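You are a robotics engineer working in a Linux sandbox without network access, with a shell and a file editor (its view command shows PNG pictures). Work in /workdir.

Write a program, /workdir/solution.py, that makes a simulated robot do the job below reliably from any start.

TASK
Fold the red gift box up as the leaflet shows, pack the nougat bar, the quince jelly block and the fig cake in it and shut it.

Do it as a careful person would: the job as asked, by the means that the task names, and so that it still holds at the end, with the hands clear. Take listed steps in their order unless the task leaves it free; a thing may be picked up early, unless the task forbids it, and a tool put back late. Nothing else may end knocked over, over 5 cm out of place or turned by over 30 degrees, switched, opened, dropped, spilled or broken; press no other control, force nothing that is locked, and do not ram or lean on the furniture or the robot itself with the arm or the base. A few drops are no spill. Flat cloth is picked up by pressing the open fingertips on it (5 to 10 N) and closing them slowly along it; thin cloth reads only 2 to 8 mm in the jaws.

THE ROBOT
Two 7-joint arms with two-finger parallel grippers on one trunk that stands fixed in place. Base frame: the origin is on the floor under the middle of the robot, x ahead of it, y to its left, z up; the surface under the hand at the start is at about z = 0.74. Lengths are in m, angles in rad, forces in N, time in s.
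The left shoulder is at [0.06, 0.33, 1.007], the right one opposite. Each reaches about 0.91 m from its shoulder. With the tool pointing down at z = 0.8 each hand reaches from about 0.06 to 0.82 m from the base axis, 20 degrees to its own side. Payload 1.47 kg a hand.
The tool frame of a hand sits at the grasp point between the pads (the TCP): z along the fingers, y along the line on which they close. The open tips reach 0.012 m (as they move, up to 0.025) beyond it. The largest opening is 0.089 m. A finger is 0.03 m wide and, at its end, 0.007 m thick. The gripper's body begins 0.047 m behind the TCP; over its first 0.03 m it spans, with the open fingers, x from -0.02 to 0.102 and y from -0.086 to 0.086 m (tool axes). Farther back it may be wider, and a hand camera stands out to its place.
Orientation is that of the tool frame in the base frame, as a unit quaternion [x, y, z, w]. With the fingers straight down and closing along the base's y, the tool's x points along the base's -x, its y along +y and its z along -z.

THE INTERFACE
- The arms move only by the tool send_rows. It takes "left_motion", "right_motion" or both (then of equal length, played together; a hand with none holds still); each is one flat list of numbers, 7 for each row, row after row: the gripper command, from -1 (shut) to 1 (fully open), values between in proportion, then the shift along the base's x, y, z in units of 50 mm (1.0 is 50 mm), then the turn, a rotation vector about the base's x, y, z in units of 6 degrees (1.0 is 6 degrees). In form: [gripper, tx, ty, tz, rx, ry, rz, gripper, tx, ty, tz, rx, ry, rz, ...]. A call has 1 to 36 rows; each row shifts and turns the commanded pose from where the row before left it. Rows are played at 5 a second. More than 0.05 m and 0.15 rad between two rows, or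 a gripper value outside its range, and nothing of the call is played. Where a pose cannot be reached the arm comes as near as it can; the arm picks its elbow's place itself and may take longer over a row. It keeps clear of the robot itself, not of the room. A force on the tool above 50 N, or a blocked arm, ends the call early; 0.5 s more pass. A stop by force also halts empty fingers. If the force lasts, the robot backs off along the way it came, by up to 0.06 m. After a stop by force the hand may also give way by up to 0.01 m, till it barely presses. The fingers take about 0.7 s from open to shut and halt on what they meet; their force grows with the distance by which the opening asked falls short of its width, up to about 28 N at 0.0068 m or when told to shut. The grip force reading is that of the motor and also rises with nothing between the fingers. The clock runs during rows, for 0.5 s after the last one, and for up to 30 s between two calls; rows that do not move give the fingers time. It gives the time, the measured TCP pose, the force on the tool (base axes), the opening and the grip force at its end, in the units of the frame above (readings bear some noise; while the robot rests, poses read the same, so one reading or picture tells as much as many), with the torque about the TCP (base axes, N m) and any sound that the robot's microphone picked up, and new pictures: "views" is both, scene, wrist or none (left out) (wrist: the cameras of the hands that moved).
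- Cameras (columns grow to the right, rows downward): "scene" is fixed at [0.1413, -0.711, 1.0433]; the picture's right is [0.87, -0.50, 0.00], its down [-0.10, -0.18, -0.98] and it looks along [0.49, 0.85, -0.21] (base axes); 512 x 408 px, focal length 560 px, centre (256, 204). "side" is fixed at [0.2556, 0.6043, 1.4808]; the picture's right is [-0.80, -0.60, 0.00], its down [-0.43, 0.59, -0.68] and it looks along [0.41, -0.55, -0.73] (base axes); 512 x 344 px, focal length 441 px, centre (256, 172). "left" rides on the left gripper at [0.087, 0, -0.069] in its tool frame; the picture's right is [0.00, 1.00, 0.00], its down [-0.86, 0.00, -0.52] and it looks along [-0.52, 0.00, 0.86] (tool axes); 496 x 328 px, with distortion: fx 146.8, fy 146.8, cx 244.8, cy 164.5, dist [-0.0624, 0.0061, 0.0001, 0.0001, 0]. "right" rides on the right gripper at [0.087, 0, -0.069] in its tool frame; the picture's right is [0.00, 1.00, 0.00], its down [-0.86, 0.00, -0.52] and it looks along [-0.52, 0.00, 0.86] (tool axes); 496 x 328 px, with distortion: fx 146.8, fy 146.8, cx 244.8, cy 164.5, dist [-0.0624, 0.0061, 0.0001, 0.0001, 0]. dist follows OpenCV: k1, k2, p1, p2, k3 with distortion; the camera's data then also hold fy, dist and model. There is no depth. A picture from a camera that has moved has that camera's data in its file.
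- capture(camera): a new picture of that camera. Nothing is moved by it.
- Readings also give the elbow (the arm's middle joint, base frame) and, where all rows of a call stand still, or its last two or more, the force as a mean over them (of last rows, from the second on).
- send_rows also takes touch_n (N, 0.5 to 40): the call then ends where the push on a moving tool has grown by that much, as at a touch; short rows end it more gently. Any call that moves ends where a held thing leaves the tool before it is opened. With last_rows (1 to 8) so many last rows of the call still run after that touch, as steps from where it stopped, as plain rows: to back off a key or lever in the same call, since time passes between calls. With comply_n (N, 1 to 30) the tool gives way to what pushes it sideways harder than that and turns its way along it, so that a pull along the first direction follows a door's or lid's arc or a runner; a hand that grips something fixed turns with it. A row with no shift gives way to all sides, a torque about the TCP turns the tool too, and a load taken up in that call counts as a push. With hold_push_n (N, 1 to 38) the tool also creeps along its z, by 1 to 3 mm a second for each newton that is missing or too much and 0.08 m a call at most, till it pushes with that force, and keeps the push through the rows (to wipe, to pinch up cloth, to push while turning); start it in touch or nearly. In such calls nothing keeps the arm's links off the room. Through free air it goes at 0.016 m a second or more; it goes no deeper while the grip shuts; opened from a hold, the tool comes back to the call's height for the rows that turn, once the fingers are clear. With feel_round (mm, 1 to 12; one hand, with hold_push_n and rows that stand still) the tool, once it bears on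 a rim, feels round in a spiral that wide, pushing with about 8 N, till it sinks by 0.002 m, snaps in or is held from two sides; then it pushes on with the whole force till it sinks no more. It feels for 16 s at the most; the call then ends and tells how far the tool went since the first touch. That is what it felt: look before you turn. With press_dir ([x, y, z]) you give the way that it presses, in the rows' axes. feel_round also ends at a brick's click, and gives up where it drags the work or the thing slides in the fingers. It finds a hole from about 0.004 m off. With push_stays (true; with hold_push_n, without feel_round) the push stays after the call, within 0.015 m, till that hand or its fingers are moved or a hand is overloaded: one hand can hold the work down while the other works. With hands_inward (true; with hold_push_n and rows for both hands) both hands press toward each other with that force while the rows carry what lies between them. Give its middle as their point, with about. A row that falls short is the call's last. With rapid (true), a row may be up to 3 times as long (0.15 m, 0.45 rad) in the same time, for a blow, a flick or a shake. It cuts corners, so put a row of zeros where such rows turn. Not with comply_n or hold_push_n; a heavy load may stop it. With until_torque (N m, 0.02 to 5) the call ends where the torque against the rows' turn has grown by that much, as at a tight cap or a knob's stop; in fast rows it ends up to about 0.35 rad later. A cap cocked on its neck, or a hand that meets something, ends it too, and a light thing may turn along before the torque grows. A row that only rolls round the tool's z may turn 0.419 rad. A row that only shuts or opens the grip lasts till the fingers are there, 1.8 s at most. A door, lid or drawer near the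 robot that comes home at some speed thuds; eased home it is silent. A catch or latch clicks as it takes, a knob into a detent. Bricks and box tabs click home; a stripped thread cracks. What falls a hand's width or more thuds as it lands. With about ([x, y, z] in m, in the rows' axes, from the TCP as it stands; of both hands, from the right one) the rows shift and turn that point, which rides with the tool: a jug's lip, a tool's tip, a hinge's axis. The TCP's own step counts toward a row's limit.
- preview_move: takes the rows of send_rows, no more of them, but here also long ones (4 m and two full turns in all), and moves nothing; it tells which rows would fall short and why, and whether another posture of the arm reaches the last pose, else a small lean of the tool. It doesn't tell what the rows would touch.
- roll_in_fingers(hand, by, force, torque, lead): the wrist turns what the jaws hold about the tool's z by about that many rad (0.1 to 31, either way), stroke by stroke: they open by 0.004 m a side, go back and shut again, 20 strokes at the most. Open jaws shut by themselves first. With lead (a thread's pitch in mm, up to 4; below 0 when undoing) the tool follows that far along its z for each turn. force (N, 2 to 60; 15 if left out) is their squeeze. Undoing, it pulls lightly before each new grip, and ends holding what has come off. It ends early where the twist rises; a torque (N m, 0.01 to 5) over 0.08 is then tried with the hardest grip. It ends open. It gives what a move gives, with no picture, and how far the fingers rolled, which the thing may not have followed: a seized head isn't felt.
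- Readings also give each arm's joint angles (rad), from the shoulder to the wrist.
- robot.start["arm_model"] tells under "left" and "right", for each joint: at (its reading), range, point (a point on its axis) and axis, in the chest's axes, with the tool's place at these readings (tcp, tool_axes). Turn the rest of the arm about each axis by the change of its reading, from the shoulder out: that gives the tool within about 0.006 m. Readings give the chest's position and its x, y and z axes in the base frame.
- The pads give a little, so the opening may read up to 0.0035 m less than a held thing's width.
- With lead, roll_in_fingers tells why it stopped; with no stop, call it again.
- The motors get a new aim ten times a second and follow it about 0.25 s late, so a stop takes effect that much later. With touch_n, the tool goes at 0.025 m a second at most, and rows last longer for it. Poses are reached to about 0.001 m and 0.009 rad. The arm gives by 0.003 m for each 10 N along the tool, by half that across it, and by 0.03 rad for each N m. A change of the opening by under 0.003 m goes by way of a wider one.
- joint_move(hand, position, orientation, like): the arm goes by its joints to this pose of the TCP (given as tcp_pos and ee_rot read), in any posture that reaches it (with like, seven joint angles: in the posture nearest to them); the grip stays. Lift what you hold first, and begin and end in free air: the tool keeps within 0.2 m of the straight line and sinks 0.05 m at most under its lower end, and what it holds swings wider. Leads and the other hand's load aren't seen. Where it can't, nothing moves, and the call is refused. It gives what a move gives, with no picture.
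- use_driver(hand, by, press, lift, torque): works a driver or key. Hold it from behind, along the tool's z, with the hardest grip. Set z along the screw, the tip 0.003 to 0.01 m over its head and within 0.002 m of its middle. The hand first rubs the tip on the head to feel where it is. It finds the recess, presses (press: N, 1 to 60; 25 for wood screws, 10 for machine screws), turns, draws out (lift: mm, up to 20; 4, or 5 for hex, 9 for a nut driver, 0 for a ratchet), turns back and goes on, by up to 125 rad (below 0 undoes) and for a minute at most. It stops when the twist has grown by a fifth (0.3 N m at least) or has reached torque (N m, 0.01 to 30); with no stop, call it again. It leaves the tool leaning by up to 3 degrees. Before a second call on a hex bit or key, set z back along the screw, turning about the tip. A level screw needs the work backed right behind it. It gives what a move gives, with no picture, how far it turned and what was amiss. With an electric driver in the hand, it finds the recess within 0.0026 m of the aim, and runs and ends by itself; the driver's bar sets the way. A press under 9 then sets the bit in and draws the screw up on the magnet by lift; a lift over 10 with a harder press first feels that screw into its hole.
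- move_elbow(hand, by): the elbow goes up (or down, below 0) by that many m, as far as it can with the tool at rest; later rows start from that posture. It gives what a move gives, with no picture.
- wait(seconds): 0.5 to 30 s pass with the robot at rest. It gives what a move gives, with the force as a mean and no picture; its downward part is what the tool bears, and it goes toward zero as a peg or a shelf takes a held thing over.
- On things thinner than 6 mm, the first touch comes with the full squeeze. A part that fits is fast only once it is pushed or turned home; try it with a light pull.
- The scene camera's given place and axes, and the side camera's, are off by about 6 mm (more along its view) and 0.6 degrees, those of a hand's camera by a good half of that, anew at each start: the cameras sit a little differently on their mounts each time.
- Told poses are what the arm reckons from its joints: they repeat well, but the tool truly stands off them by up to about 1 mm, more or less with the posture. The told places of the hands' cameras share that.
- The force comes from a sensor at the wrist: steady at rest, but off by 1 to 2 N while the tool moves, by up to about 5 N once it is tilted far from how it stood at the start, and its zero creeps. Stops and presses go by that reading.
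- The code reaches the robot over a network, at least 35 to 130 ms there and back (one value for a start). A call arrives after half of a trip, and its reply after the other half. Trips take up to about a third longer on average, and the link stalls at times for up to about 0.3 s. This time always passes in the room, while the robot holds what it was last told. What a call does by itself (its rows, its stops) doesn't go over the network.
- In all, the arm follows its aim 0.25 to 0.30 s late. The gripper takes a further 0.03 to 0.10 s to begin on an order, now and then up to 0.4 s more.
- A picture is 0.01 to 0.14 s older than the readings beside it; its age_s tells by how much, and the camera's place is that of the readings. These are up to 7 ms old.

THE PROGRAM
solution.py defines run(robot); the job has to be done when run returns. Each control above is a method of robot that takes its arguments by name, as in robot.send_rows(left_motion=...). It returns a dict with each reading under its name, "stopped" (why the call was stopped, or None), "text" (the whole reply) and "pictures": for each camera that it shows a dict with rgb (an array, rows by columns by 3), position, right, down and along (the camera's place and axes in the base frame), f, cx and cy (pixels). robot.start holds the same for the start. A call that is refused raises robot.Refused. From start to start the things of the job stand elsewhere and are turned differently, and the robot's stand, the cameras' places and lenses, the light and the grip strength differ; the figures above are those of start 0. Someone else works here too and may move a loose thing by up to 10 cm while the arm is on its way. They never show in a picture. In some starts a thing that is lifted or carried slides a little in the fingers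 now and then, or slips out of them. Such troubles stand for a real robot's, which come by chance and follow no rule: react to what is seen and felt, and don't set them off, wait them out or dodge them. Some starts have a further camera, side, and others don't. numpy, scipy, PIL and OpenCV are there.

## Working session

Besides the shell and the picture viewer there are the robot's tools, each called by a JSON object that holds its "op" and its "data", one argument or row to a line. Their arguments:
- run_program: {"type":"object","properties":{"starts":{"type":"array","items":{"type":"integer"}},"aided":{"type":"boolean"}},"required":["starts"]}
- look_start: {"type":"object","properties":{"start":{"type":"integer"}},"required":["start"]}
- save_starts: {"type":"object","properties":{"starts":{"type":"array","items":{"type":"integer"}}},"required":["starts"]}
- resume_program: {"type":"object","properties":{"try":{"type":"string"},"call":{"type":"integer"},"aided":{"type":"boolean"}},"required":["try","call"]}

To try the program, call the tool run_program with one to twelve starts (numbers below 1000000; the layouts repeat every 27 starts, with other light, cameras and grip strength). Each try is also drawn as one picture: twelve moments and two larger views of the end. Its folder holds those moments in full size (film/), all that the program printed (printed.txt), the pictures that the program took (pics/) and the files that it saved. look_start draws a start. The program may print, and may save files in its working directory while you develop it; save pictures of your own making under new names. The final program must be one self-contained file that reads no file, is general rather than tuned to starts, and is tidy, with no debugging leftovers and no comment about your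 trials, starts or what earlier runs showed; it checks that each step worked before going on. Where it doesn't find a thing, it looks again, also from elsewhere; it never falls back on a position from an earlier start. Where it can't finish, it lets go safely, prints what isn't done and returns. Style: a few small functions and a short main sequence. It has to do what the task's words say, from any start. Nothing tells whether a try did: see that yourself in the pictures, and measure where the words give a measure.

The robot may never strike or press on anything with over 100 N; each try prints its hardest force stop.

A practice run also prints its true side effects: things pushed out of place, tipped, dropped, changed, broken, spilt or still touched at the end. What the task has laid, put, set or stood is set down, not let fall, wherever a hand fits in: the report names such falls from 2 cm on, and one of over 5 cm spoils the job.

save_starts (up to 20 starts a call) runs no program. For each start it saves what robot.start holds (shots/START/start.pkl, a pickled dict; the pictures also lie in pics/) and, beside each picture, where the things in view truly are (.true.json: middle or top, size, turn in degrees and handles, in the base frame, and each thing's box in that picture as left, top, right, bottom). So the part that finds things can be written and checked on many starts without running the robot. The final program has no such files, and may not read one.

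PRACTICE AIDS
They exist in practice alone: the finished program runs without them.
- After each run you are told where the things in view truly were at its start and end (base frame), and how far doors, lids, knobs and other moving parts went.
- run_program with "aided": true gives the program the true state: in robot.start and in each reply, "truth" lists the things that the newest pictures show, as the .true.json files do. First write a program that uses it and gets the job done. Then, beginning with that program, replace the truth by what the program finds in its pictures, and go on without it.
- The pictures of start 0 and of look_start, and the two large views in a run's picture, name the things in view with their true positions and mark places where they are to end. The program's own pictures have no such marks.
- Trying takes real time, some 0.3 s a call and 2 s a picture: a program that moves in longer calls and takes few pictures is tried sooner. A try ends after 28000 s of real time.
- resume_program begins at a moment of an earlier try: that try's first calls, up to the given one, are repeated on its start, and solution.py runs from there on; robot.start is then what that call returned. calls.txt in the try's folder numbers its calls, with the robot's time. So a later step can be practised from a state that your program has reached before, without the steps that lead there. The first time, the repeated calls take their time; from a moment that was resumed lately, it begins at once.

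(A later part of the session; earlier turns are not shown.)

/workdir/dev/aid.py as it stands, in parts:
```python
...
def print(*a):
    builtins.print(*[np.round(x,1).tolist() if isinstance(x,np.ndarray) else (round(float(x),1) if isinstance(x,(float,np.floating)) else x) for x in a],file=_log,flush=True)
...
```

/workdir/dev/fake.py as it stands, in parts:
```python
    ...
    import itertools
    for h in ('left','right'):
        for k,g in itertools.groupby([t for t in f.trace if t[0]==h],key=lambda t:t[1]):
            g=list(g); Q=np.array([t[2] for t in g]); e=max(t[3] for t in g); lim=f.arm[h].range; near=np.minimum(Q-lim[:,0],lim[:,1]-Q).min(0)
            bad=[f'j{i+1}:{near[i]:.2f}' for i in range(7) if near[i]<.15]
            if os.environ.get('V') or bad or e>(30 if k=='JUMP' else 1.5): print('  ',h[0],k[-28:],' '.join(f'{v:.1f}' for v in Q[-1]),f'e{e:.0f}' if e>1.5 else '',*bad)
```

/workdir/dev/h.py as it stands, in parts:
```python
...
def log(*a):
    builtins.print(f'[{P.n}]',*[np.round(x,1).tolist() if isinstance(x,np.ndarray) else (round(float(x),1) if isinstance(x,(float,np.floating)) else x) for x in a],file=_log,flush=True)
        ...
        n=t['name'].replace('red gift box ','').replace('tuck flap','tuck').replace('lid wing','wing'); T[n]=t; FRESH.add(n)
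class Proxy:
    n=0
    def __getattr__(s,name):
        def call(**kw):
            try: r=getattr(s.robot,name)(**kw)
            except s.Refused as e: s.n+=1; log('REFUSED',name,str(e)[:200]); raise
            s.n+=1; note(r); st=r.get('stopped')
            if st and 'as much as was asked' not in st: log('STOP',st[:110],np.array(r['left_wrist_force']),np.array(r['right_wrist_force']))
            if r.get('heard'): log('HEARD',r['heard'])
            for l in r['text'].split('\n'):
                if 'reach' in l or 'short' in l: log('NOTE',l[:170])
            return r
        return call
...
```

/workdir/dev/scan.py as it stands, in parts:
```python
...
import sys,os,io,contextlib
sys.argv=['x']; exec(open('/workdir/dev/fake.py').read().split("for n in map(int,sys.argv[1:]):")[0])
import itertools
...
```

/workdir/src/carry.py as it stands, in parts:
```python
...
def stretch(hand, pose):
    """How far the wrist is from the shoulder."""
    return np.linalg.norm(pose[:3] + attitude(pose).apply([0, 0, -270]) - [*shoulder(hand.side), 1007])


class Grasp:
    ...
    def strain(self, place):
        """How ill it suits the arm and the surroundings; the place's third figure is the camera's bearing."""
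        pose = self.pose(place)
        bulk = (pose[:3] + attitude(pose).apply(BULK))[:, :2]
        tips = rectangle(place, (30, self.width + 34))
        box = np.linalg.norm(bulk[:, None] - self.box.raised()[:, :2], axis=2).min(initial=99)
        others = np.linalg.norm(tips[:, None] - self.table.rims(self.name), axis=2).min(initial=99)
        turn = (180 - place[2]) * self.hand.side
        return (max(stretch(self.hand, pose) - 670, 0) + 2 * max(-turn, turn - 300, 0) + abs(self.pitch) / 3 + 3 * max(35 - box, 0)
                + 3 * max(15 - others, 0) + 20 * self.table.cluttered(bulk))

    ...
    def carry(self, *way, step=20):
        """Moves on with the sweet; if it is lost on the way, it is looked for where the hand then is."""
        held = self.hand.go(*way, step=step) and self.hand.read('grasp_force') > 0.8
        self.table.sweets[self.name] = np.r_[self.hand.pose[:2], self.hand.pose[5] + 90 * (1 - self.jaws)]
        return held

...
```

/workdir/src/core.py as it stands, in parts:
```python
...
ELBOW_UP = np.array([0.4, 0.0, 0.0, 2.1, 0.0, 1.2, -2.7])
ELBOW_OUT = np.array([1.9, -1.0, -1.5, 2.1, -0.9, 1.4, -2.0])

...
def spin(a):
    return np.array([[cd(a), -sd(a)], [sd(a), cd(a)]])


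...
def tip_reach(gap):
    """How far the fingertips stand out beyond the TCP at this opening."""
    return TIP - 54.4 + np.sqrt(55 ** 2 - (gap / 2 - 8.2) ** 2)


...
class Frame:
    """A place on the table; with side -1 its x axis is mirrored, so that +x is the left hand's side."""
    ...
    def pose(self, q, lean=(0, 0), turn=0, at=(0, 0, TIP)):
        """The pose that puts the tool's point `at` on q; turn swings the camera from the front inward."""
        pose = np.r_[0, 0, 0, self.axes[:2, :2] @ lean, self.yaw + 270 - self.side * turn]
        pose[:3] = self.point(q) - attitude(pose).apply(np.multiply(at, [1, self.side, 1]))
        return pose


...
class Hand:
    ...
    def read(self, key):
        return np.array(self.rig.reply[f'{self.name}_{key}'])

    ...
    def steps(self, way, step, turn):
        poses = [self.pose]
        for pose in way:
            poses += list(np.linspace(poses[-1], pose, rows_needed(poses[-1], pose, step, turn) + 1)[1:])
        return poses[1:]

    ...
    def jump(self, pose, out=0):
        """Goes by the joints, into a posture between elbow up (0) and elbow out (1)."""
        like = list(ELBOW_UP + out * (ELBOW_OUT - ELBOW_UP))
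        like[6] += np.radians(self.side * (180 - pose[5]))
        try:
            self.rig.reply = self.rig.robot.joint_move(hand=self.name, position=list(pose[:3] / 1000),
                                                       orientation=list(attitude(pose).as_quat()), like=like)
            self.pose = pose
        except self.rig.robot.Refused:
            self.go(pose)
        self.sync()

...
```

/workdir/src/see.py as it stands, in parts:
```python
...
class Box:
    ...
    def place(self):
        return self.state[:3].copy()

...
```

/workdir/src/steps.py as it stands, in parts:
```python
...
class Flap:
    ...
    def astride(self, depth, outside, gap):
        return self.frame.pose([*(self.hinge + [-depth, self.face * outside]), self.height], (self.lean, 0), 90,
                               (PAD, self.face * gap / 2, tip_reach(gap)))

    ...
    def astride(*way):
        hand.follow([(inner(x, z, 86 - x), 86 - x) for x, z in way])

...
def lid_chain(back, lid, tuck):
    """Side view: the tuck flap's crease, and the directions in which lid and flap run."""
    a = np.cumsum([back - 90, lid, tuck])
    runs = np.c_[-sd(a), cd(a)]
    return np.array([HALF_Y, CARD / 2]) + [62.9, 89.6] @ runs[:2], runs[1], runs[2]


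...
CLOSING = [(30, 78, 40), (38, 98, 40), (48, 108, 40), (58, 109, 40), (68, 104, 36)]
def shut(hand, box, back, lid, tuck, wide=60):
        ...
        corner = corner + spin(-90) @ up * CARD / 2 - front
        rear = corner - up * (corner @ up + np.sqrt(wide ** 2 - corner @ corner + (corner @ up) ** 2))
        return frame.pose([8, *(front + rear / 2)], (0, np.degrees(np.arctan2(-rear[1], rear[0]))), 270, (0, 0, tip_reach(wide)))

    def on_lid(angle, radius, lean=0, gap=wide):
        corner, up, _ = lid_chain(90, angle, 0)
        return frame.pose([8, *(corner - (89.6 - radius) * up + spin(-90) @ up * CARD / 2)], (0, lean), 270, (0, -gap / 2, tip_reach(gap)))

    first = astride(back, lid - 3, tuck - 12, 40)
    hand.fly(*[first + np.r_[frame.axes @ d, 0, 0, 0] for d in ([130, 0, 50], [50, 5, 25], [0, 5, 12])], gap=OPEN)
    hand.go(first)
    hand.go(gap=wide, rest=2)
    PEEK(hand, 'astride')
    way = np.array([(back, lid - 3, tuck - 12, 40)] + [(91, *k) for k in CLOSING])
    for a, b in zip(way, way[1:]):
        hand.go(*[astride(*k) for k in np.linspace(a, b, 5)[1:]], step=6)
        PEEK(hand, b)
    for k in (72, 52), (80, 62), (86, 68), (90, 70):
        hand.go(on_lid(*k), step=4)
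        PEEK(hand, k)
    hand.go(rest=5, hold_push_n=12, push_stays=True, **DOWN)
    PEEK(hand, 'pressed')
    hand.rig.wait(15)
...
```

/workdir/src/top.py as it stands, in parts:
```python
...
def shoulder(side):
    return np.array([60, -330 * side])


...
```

```bash
cd /workdir; cat > /tmp/t.py <<'EOF'
import sys; sys.path.insert(0,'/workdir/src'); sys.path.insert(0,'/workdir/dev')
from main import *
import types
hand=types.SimpleNamespace(side=1)
def poses(wide,back,lid,tuck,reach,frame):
    corner, up, run = lid_chain(back, lid, tuck)
    front = corner + reach * run + spin(-90) @ run * CARD / 2
    corner = corner + spin(-90) @ up * CARD / 2 - front
    k=(corner @ up + np.sqrt(wide ** 2 - corner @ corner + (corner @ up) ** 2))
    rear = corner - up * k
    lean=np.degrees(np.arctan2(-rear[1], rear[0]))
    p=frame.pose([8, *(front + rear / 2)], (0, lean), 270, (0, 0, tip_reach(wide)))
    return np.round(front),round(k),round(lean),round(stretch(hand,p))
for y in -70,-100:
  fr=Frame(457,y,-90)
  for wide in 60,54,50:
    print(y,wide,[poses(wide,*k,fr) for k in [(86,5,62,40),(86,15,66,40)]+[(91,*k) for k in CLOSING]])
EOF
python3 /tmp/t.py; grep -n -A30 "== fold_lid" runs/050*/log.txt | cut -c1-220; grep -h -i "lid\|tuck\|wing" runs/045*/log.txt | tail -30 | cut -c1-200
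```

```text
-70 60 [(array([ 14., 173.]), 28, 52, 708), (array([ -5., 163.]), 29, 40, 661), (array([-39., 130.]), 35, 17, 550), (array([-39., 106.]), 48, 7, 509), (array([-39.,  87.]), 56, -1, 472), (array([-41.,  72.]), 56, -11, 428), (array([-44.,  61.]), 55, -17, 398)]
-70 54 [(array([ 14., 173.]), 20, 47, 696), (array([ -5., 163.]), 21, 35, 645), (array([-39., 130.]), 26, 11, 526), (array([-39., 106.]), 39, 1, 482), (array([-39.,  87.]), 47, -7, 446), (array([-41.,  72.]), 48, -16, 402), (array([-44.,  61.]), 47, -22, 376)]
-70 50 [(array([ 14., 173.]), 14, 43, 685), (array([ -5., 163.]), 16, 31, 631), (array([-39., 130.]), 20, 5, 504), (array([-39., 106.]), 32, -5, 458), (array([-39.,  87.]), 41, -12, 423), (array([-41.,  72.]), 42, -22, 380), (array([-44.,  61.]), 41, -26, 358)]
-100 60 [(array([ 14., 173.]), 28, 52, 698), (array([ -5., 163.]), 29, 40, 650), (array([-39., 130.]), 35, 17, 537), (array([-39., 106.]), 48, 7, 495), (array([-39.,  87.]), 56, -1, 457), (array([-41.,  72.]), 56, -11, 411), (array([-44.,  61.]), 55, -17, 380)]
-100 54 [(array([ 14., 173.]), 20, 47, 686), (array([ -5., 163.]), 21, 35, 634), (array([-39., 130.]), 26, 11, 512), (array([-39., 106.]), 39, 1, 467), (array([-39.,  87.]), 47, -7, 430), (array([-41.,  72.]), 48, -16, 384), (array([-44.,  61.]), 47, -22, 357)]
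-100 50 [(array([ 14., 173.]), 14, 43, 674), (array([ -5., 163.]), 16, 31, 619), (array([-39., 130.]), 20, 5, 490), (array([-39., 106.]), 32, -5, 442), (array([-39.,  87.]), 41, -12, 406), (array([-41.,  72.]), 42, -22, 360), (array([-44.,  61.]), 41, -26, 338)]
63:[364] == fold_lid_flaps 793.7
64-[369] steady True
65-[371] r [492, 85, -88] err [0.9, -1.6, -0.3] 0.85 
66-[383] r [495, 84, -88] err [-0.6, -1.9, 0.7] 0.73 tuck=74 
67-[394] r [495, 84, -88] err [-0.2, -2.3, 0.1] 0.72 back=91 rwing=89 
68-[401] steady True
69-[403] l [495, 85, -88] err [0.6, 1.1, -0.0] 0.75 rwt=94(88) riw=86(91) 
70-[415] l [495, 87, -87] err [0.9, 0.8, 0.5] 0.76 lwing=90 
71-[415] == close 935.3
72-[417] l [495, 87, -87] err [-0.4, -0.2, -0.0] 0.90 
73-[418] NOTE left hand out of reach, approached as far as the arm can: row 11 (row 11: the arm is stretched; short by 0.018 m and 0.0 rad)
74-[419] NOTE left hand out of reach, approached as far as the arm can: row 1 (row 1: the arm is stretched; short by 0.012 m and 0.0 rad)
75-[420] NOTE left hand out of reach, approached as far as the arm can: row 2 (row 2: the arm is stretched; short by 0.02 m and 0.0 rad)
76-[427] STOP stopped in row 4 (left hand): the held thing left the tool; the commanded pose is now the measured one [0.5, -0.5, 3.0] [-3.3, -3.1, 27.0]
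77-[437] l [492, 87, -84] err [-0.9, -0.8, -0.7] 0.88 front=85(89) lid=84 tuck=94(88) 
78-[437] == end 986.4
   [4]  back=86 front=86 lfe=91 lid=6 lin=85 lout=90 ltop=94 rtop=94 rwing=-1 tuck=74 box=(497, 81, 741, -84, 0)
   [11] (0, 10, 20, 30, 40) F[1.5, -1.2, -0.8] g0.0 j[-2.1, -0.8, 2.1, 2.0, 1.7, 1.6, -2.4] lbe=91 rbe=89 rin=86 rout=90 rwing=43 box=(497, 81, 742, -84, 0)
   [14] (50, 60, 70, 80) F[1.0, -1.1, -0.6] g0.0 j[-2.0, -0.8, 2.1, 2.1, 1.7, 1.6, -2.4] lid=10 rwing=82
   [18] in F[0.9, -1.3, -0.6] g36.9 j[-2.1, -0.8, 2.2, 1.9, 1.8, 1.6, -2.4] lid=7 rwing=103
   [22] pinch F[2.0, -2.8, 0.2] g18.0 j[-2.0, -0.8, 2.2, 1.9, 1.8, 1.6, -2.3] lid=6 rtop=93 rwing=150 tuck=73
   [28]  back=91 lid=7 rwing=90 box=(497, 81, 741, -85, 0)
   [43] (0, 10, 20, 30, 40) F[2.1, 0.8, -0.2] g0.0 j[1.6, -1.3, -1.8, 2.4, -0.4, 0.6, -1.4] lid=11 lwing=38 rfe=91 box=(496, 82, 741, -84, 0)
   [46] (50, 60, 70, 80) F[1.0, 0.9, -0.2] g0.0 j[1.7, -1.3, -1.8, 2.4, -0.4, 0.5, -1.4] lwing=80
   [50] in F[0.6, 1.5, 0.5] g37.2 j[1.8, -1.3, -1.8, 2.3, -0.4, 0.5, -1.4] lid=7 lwing=104
   [54] pinch F[4.3, 3.9, 2.0] g18.9 j[1.8, -1.3, -1.8, 2.3, -0.4, 0.5, -1.4] lid=8 lwing=151 box=(496, 83, 741, -84, 0)
   [60]  lid=7 lwing=91 box=(494, 84, 741, -82, 0)
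   [75] [91. 30. 78. 40.] F[2.6, -0.7, 2.2] g60.3 j[1.2, 0.3, -0.8, 1.9, 0.4, 1.2, 1.9] lid=27 rwing=92 tuck=76
   [78] [91. 38. 98. 40.] F[1.2, 0.2, 3.3] g60.3 j[1.3, 0.2, -0.8, 2.1, 0.3, 0.9, 2.0] lid=34 tuck=92
   [81] [ 91.  48. 108.  40.] F[0.8, 0.6, 4.5] g60.9 j[1.4, 0.2, -0.8, 2.3, 0.2, 0.7, 2.1] lid=40 tuck=103
   [84] [ 91.  58. 109.  40.] F[0.9, -0.4, 4.4] g61.2 j[1.5, 0.1, -1.0, 2.4, -0.1, 0.4, 2.3] lid=48 rwing=93 tuck=107
   [87] [ 91.  68. 104.  36.] F[3.5, 0.3, 4.7] g61.2 j[1.7, 0.2, -1.1, 2.5, -0.3, 0.3, 2.6] lid=56 rwing=94 tuck=105
   [90] (72, 52) F[3.6, 0.7, 2.9] g60.9 j[1.5, 0.1, -0.9, 2.3, 0.1, 0.7, 2.2] front=85 lid=61 rwing=95 tuck=103 box=(493, 85, 741, -80, 0)
   [93] (80, 62) F[3.9, 0.9, 4.4] g60.9 j[1.5, 0.1, -0.9, 2.4, 0.1, 0.6, 2.2] lid=69 rwing=100 tuck=102 box=(492, 85, 741, -80, 0)
   [96] (86, 68) F[6.0, 1.5, 7.1] g61.5 j[1.5, 0.1, -0.9, 2.4, 0.1, 0.6, 2.2] lid=74 rfe=89 rtop=95 tuck=100
   [99] (90, 70) F[0.1, -1.0, 1.8] g60.0 j[1.5, 0.1, -0.9, 2.4, 0.1, 0.6, 2.2] lid=83 rfe=90 rin=84 rwing=90 tuck=95
   [102] pressed F[-0.4, -0.8, 3.3] g60.0 j[1.5, 0.2, -0.9, 2.4, 0.2, 0.6, 2.2] lid=92 rin=85 tuck=88
```

```bash
cd /workdir; cat > /tmp/e.py <<'EOF'
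import sys; sys.path.insert(0,'/workdir/dev'); from ed import *
sub('/workdir/src/core.py',
("ELBOW_OUT = np.array([1.9, -1.0, -1.5, 2.1, -0.9, 1.4, -2.0])","ELBOW_OUT = np.array([[1.9, -1.0, -1.5, 2.1, -0.9, 1.4, -2.0], [-1.2, 1.0, 1.6, 2.1, -0.9, 1.4, -2.0]])"),
('''        like = list(ELBOW_UP + out * (ELBOW_OUT - ELBOW_UP))
''','''        like = list(min(ELBOW_UP + out * (ELBOW_OUT - ELBOW_UP), key=lambda joints: np.linalg.norm(joints - self.read('joint angles'))))
'''))
sub('/workdir/src/carry.py',("        turn = (180 - place[2]) * self.hand.side\n","        ahead, aside = pose[:2] - shoulder(self.hand.side)\n        twist = (180 - place[2] + np.degrees(np.arctan2(aside, ahead))) * self.hand.side\n"),
("2 * max(-turn, turn - 300, 0)","2 * max(25 - twist, twist - 320, 0)"))
sub('/workdir/src/steps.py',("    first = astride(back, lid - 3, tuck - 12, 40)\n","    way = np.array([(back, lid + 4, tuck - 14, 40)] + [(91, *k) for k in CLOSING])\n    first = astride(*way[0])\n"),
("    way = np.array([(back, lid - 3, tuck - 12, 40)] + [(91, *k) for k in CLOSING])\n",""))
sub('/workdir/dev/h.py',("            if r.get('heard')","""            for h in ('left','right'):
                if h+'_joint angles' in r and (kw.get('hand')==h or h+'_motion' in kw):
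                    q=np.array(r[h+'_joint angles']); near=min((q-LIM[:,0]).min(),(LIM[:,1]-q).min())<.06
                    if (name=='joint_move' and OPT.get('joints')) or near and not NEAR.get(h): log('J' if name=='joint_move' else 'LIMIT',h[0],q)
                    NEAR[h]=near
            if r.get('heard')"""),
("class Proxy:","LIM=np.array([[-3.054,3.054],[-2.025,2.059],[-3.054,3.054],[-.052,3.159],[-3.054,3.054],[-1.658,3.107],[-3.054,3.054]]); NEAR={}\nclass Proxy:"))
sub('/workdir/dev/fake.py',("e>(30 if k=='JUMP'","e>(115 if k=='JUMP'"))
EOF
python3 /tmp/e.py; (python3 dev/fake.py 0 1 2 3 4 5 6 7 8 9 10 11 12 13 > /tmp/a.txt &  python3 dev/fake.py 14 15 16 17 18 19 20 21 22 23 24 25 26 > /tmp/b.txt; wait); cat /tmp/a.txt /tmp/b.txt | cut -c1-150
```

```text
Traceback (most recent call last):
  File "/workdir/dev/fake.py", line 56, in <module>
    for st in STAGES: st(rig,box,table)
                      ~~^^^^^^^^^^^^^^^
  File "/workdir/src/main.py", line 137, in pack_sweets
    insist(f'packing the {name}', lambda: pack(rig, box, table, name), 7)
    ~~~~~~^^^^^^^^^^^^^^^^^^^^^^^^^^^^^^^^^^^^^^^^^^^^^^^^^^^^^^^^^^^^^^^
  File "/workdir/src/core.py", line 24, in insist
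    raise Unfinished(what)
core.Unfinished: packing the fig cake

0 [572  85 -66] 805 376 {'fold_back': 704} 402 nr1 qr5 fl59 fl40 fl40 fl40 fl40 fl40 fl40
1 [476  35 149] 929 380 {'fold_back': 707} 353 nr0 qr5 fl27
   l lay_in/carry -1.6 -0.5 2.2 2.3 0.1 0.4 -2.5  j7:0.04
   l pack/stand_by 0.1 -0.3 0.0 2.4 0.0 1.0 -3.0  j7:0.01
   l steady_by/steadied 0.1 -0.4 0.1 2.3 0.0 1.2 -3.0  j7:0.01
   l JUMP -1.4 1.1 2.1 2.2 -0.9 1.7 -2.2 e186
   l JUMP 0.3 -0.4 -0.1 2.3 -0.1 1.2 1.8 e185
Traceback (most recent call last):
  File "/workdir/dev/fake.py", line 56, in <module>
    for st in STAGES: st(rig,box,table)
                      ~~^^^^^^^^^^^^^^^
  File "/workdir/src/main.py", line 137, in pack_sweets
    insist(f'packing the {name}', lambda: pack(rig, box, table, name), 7)
    ~~~~~~^^^^^^^^^^^^^^^^^^^^^^^^^^^^^^^^^^^^^^^^^^^^^^^^^^^^^^^^^^^^^^^
  File "/workdir/src/core.py", line 24, in insist
    raise Unfinished(what)
core.Unfinished: packing the quince jelly block

2 [569 -12 -90] 773 359 {'pry': 701, 'fold_back': 709, 'take': 715} 402 nr2 qr45 qr43 qr43 qr43 qr43 qr43 qr43
3 [597 -48 -81] 871 345 {'pry': 701, 'fold_back': 709} 402 nr0 qr5 fl25
   l JUMP 0.4 -0.2 0.1 2.1 0.0 1.2 1.7 e141
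4 [561 -11  18] 943 381 {'fold_back': 707} 353 nr7 qr7 fl5
5 [457 -36 -57] 919 371 {'fold_back': 707} 353 nr1 qr5 fl5
   l JUMP 0.4 -0.2 0.1 2.1 0.0 1.2 1.7 e143
6 [ 484   46 -106] 907 372 {'fold_back': 707} 353 nr2 qr42 qr25 fl5
   l pack/stand_by 0.0 -0.3 0.1 2.4 0.0 1.0 -3.1  j7:0.00
   l steady_by/steadied 0.1 -0.4 0.1 2.3 0.0 1.2 -3.0  j7:0.00
   l JUMP -1.4 1.1 2.1 2.2 -0.9 1.7 -2.2 e185
   l JUMP 0.3 -0.4 -0.1 2.3 -0.1 1.2 1.8 e185
7 [448  30 -84] 867 345 {'fold_back': 707} 353 nr0 qr5 fl5
   l pack/stand_by 0.1 -0.3 0.0 2.4 0.0 1.0 -3.0  j7:0.01
   l steady_by/steadied 0.1 -0.4 0.1 2.3 0.0 1.2 -3.0  j7:0.01
   l JUMP -1.4 1.1 2.1 2.2 -0.9 1.7 -2.2 e187
   l JUMP 0.3 -0.4 -0.1 2.3 -0.1 1.2 1.8 e185
   r JUMP 0.4 -0.2 0.1 2.1 0.0 1.2 1.7 e143
8 [ 547  -36 -103] 920 374 {'fold_back': 707, 'take': 713} 353 nr5 qr8 fl38 fl25
   l JUMP 0.4 -0.2 0.1 2.1 0.0 1.2 1.7 e143
   r pack/stand_by 0.0 -0.3 0.1 2.4 0.0 1.0 -3.1  j7:0.00
   r steady_by/steadied 0.1 -0.4 0.1 2.3 0.0 1.2 -3.0  j7:0.00
   r JUMP -1.4 1.1 2.1 2.2 -0.9 1.7 -2.2 e185
   r JUMP 0.3 -0.4 -0.1 2.3 -0.1 1.2 1.8 e185
9 [486  82 -84] 893 359 {'fold_back': 703} 353 nr2 qr30 fl5
   l pack/stand_by 0.1 -0.3 -0.1 2.4 -0.0 1.0 -3.1  j7:0.00
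   l steady_by/steadied 0.2 -0.4 -0.0 2.3 -0.0 1.2 -3.0  j7:0.00
   r JUMP 0.5 -0.2 0.1 2.1 0.0 1.2 1.7 e137
10 [627  58  64] 917 368 {'fold_back': 707} 353 nr2 qr5 fl5
   l pack/stand_by 0.1 -0.3 0.0 2.4 0.0 1.0 -3.0  j7:0.01
   l steady_by/steadied 0.1 -0.4 0.1 2.3 0.0 1.2 -3.0  j7:0.01
   l JUMP -1.4 1.1 2.1 2.2 -0.9 1.7 -2.2 e186
   l JUMP 0.3 -0.4 -0.1 2.3 -0.1 1.2 1.8 e185
Traceback (most recent call last):
  File "/workdir/dev/fake.py", line 56, in <module>
    for st in STAGES: st(rig,box,table)
                      ~~^^^^^^^^^^^^^^^
  File "/workdir/src/main.py", line 137, in pack_sweets
    insist(f'packing the {name}', lambda: pack(rig, box, table, name), 7)
    ~~~~~~^^^^^^^^^^^^^^^^^^^^^^^^^^^^^^^^^^^^^^^^^^^^^^^^^^^^^^^^^^^^^^^
  File "/workdir/src/core.py", line 24, in insist
    raise Unfinished(what)
core.Unfinished: packing the quince jelly block

11 [564  -2 -59] 770 359 {'pry': 701, 'fold_back': 709} 402 nr0 qr82 qr42 qr42 qr42 qr42 qr42 qr42
   r JUMP -0.2 -0.3 0.3 2.3 0.1 1.1 1.6 e123
12 [480  -4 -78] 915 372 {'fold_back': 707, 'take': 740} 353 nr2 qr23 fl32
   l pack/take 0.2 0.9 -0.0 0.5 0.0 2.0 1.8 e14
   l pack/take 0.2 1.6 0.8 0.0 -0.7 1.9 0.1 e17 j4:0.06
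   l take/carry 0.2 1.5 1.0 0.0 -1.0 2.0 0.1 e17 j4:0.06
   l lay_in/carry 0.9 1.5 1.2 0.0 -1.6 1.9 -2.2 e266 j4:0.06
   l pack/lay_in 0.9 1.6 1.2 0.0 -1.6 1.9 -2.2 e129 j4:0.06
   l lay_in/let_go 0.9 1.6 1.2 0.0 -1.6 1.9 -2.2 e129 j4:0.06
   l pack/lay_in 1.0 1.4 1.2 0.0 -1.6 2.1 -2.2 e138 j4:0.06
   l pack/stand_by 0.5 1.2 1.6 0.0 -1.6 2.4 -2.6 e196 j4:0.06
   l fold_lid_flaps/steady_by 0.5 1.0 1.6 0.0 -1.6 2.4 -2.6 e195 j4:0.06
   l JUMP -1.1 0.8 2.0 2.1 -0.7 1.4 -0.5 e157
   l JUMP 0.4 -0.2 0.1 2.1 0.0 1.2 1.7 e143
13 [523 -70 -75] 872 346 {'fold_back': 707} 353 nr0 qr5 fl5
   l JUMP 0.4 -0.2 0.1 2.1 0.0 1.2 1.7 e143
   r pack/stand_by 0.1 -0.3 0.0 2.4 0.0 1.0 -3.0  j7:0.01
   r steady_by/steadied 0.1 -0.4 0.0 2.3 0.0 1.2 -3.0  j7:0.01
   r JUMP -1.4 1.1 2.1 2.2 -0.9 1.7 -2.2 e187
   r JUMP 0.3 -0.4 -0.1 2.3 -0.1 1.2 1.8 e185
14 [ 452  -33 -106] 896 358 {'fold_back': 707, 'take': 710} 353 nr8 qr5 fl5
   l JUMP 0.4 -0.2 0.1 2.1 0.0 1.2 1.7 e143
   r JUMP -0.3 0.4 0.6 1.6 -0.5 1.2 -1.6 e233
   r pack/stand_by 0.1 -0.3 0.0 2.4 0.0 1.0 -3.0  j7:0.01
   r steady_by/steadied 0.1 -0.4 0.1 2.3 0.0 1.2 -3.0  j7:0.01
   r JUMP -1.4 1.1 2.1 2.2 -0.9 1.7 -2.2 e186
   r JUMP 0.3 -0.4 -0.1 2.3 -0.1 1.2 1.8 e185
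Traceback (most recent call last):
  File "/workdir/dev/fake.py", line 56, in <module>
    for st in STAGES: st(rig,box,table)
                      ~~^^^^^^^^^^^^^^^
  File "/workdir/src/main.py", line 137, in pack_sweets
    insist(f'packing the {name}', lambda: pack(rig, box, table, name), 7)
    ~~~~~~^^^^^^^^^^^^^^^^^^^^^^^^^^^^^^^^^^^^^^^^^^^^^^^^^^^^^^^^^^^^^^^
  File "/workdir/src/core.py", line 24, in insist
    raise Unfinished(what)
core.Unfinished: packing the quince jelly block

15 [582 -81 -60] 749 347 {'fold_back': 705} 402 nr3 qr40 qr42 qr42 qr42 qr42 qr42 qr42
16 [520  89 -84] 874 346 {'fold_back': 701, 'take': 715} 353 nr0 qr15 fl14
   l pack/stand_by 0.2 -0.3 -0.2 2.4 -0.1 1.0 -3.0  j7:0.01
   l steady_by/steadied 0.2 -0.4 -0.1 2.3 -0.0 1.2 -3.0  j7:0.01
   r JUMP 0.5 -0.2 0.1 2.1 0.0 1.2 1.8 e132
17 [582  35 -68] 913 370 {'pry': 701, 'fold_back': 709} 402 nr2 qr5 fl5
   l pack/stand_by 0.0 -0.3 0.1 2.4 0.0 1.0 -3.1  j7:0.00
   l steady_by/steadied 0.1 -0.4 0.1 2.3 0.0 1.2 -3.0  j7:0.00
   l JUMP -1.4 1.1 2.1 2.2 -0.9 1.7 -2.2 e185
   l JUMP 0.3 -0.4 -0.1 2.3 -0.1 1.2 1.8 e184
18 [598 -19 -91] 918 373 {'take': 715, 'pry': 701, 'fold_back': 709} 402 nr4 qr17 fl54 fl27
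   l JUMP 0.4 -0.2 0.1 2.1 0.0 1.2 1.7 e141
   r JUMP 0.3 -0.4 -0.1 2.3 -0.1 1.2 1.8 e184
19 [542   4 -87] 868 345 {'fold_back': 707} 353 nr5 qr7 fl5
   l pack/stand_by 0.0 -0.3 0.1 2.4 0.0 1.0 -3.1  j7:0.00
   l steady_by/steadied 0.1 -0.4 0.1 2.3 0.0 1.2 -3.0  j7:0.00
   l JUMP -1.4 1.1 2.1 2.2 -0.9 1.7 -2.2 e185
   l JUMP 0.3 -0.4 -0.1 2.3 -0.1 1.2 1.8 e185
   r JUMP 0.4 -0.2 0.1 2.1 0.0 1.2 1.7 e143
Traceback (most recent call last):
  File "/workdir/dev/fake.py", line 56, in <module>
    for st in STAGES: st(rig,box,table)
                      ~~^^^^^^^^^^^^^^^
  File "/workdir/src/main.py", line 137, in pack_sweets
    insist(f'packing the {name}', lambda: pack(rig, box, table, name), 7)
    ~~~~~~^^^^^^^^^^^^^^^^^^^^^^^^^^^^^^^^^^^^^^^^^^^^^^^^^^^^^^^^^^^^^^^
  File "/workdir/src/core.py", line 24, in insist
    raise Unfinished(what)
core.Unfinished: packing the fig cake

20 [490  13 -80] 779 362 {'fold_back': 707} 353 nr1 qr5 fl70 fl40 fl40 fl40 fl40 fl40 fl40
   l JUMP -0.2 -0.3 0.3 2.3 0.1 1.1 1.6 e126
21 [539  74 -93] 868 346 {'fold_back': 706} 353 nr2 qr5 fl9
   l pack/stand_by 0.1 -0.3 -0.0 2.4 -0.0 1.0 -3.0  j7:0.01
   l steady_by/steadied 0.1 -0.4 0.0 2.3 0.0 1.2 -3.0  j7:0.01
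   r JUMP 0.4 -0.2 0.1 2.1 0.0 1.2 1.7 e141
22 [483  34 -79] 914 371 {'fold_back': 707} 353 nr1 qr7 fl5
   l pack/stand_by 0.0 -0.3 0.1 2.4 0.0 1.0 -3.1  j7:0.00
   l steady_by/steadied 0.1 -0.4 0.1 2.3 0.0 1.2 -3.0  j7:0.00
   l JUMP -1.4 1.1 2.1 2.2 -0.9 1.7 -2.2 e185
   l JUMP 0.3 -0.4 -0.1 2.3 -0.1 1.2 1.8 e185
   r JUMP 0.4 -0.2 0.1 2.1 0.0 1.2 1.7 e143
23 [ 526  -19 -110] 892 358 {'fold_back': 707} 353 nr1 qr18 fl5
24 [494  76 -73] 871 346 {'fold_back': 705, 'take': 719} 353 nr4 qr8 fl5
   l pack/stand_by 0.1 -0.3 -0.0 2.4 -0.0 1.0 -3.0  j7:0.02
   l steady_by/steadied 0.2 -0.4 -0.0 2.3 -0.0 1.2 -3.0  j7:0.02
   r JUMP 0.4 -0.2 0.1 2.1 0.0 1.2 1.7 e140
25 [537 136 -87] 874 346 {'take': 707} 353 nr5 qr6 fl6
   l pack/stand_by 0.3 -0.3 -0.3 2.4 -0.1 1.0 -3.0  j7:0.02
   l steady_by/steadied 0.3 -0.4 -0.2 2.3 -0.1 1.2 -3.0  j7:0.02
   r fold_side/roll_wall 2.9 -0.8 -2.0 2.2 -1.7 1.0 -1.2  j1:0.15
   r roll_wall/astride 2.9 -0.8 -2.0 2.2 -1.7 1.0 -1.2  j1:0.15
   r JUMP 0.5 -0.2 0.1 2.1 0.0 1.2 1.8 e126
26 [581  16 -76] 914 372 {'pry': 701, 'fold_back': 709} 402 nr10 qr8 fl28
   l JUMP 0.3 -0.4 -0.1 2.3 -0.1 1.2 1.8 e184
   r JUMP 0.4 -0.2 0.1 2.1 0.0 1.2 1.7 e141
```

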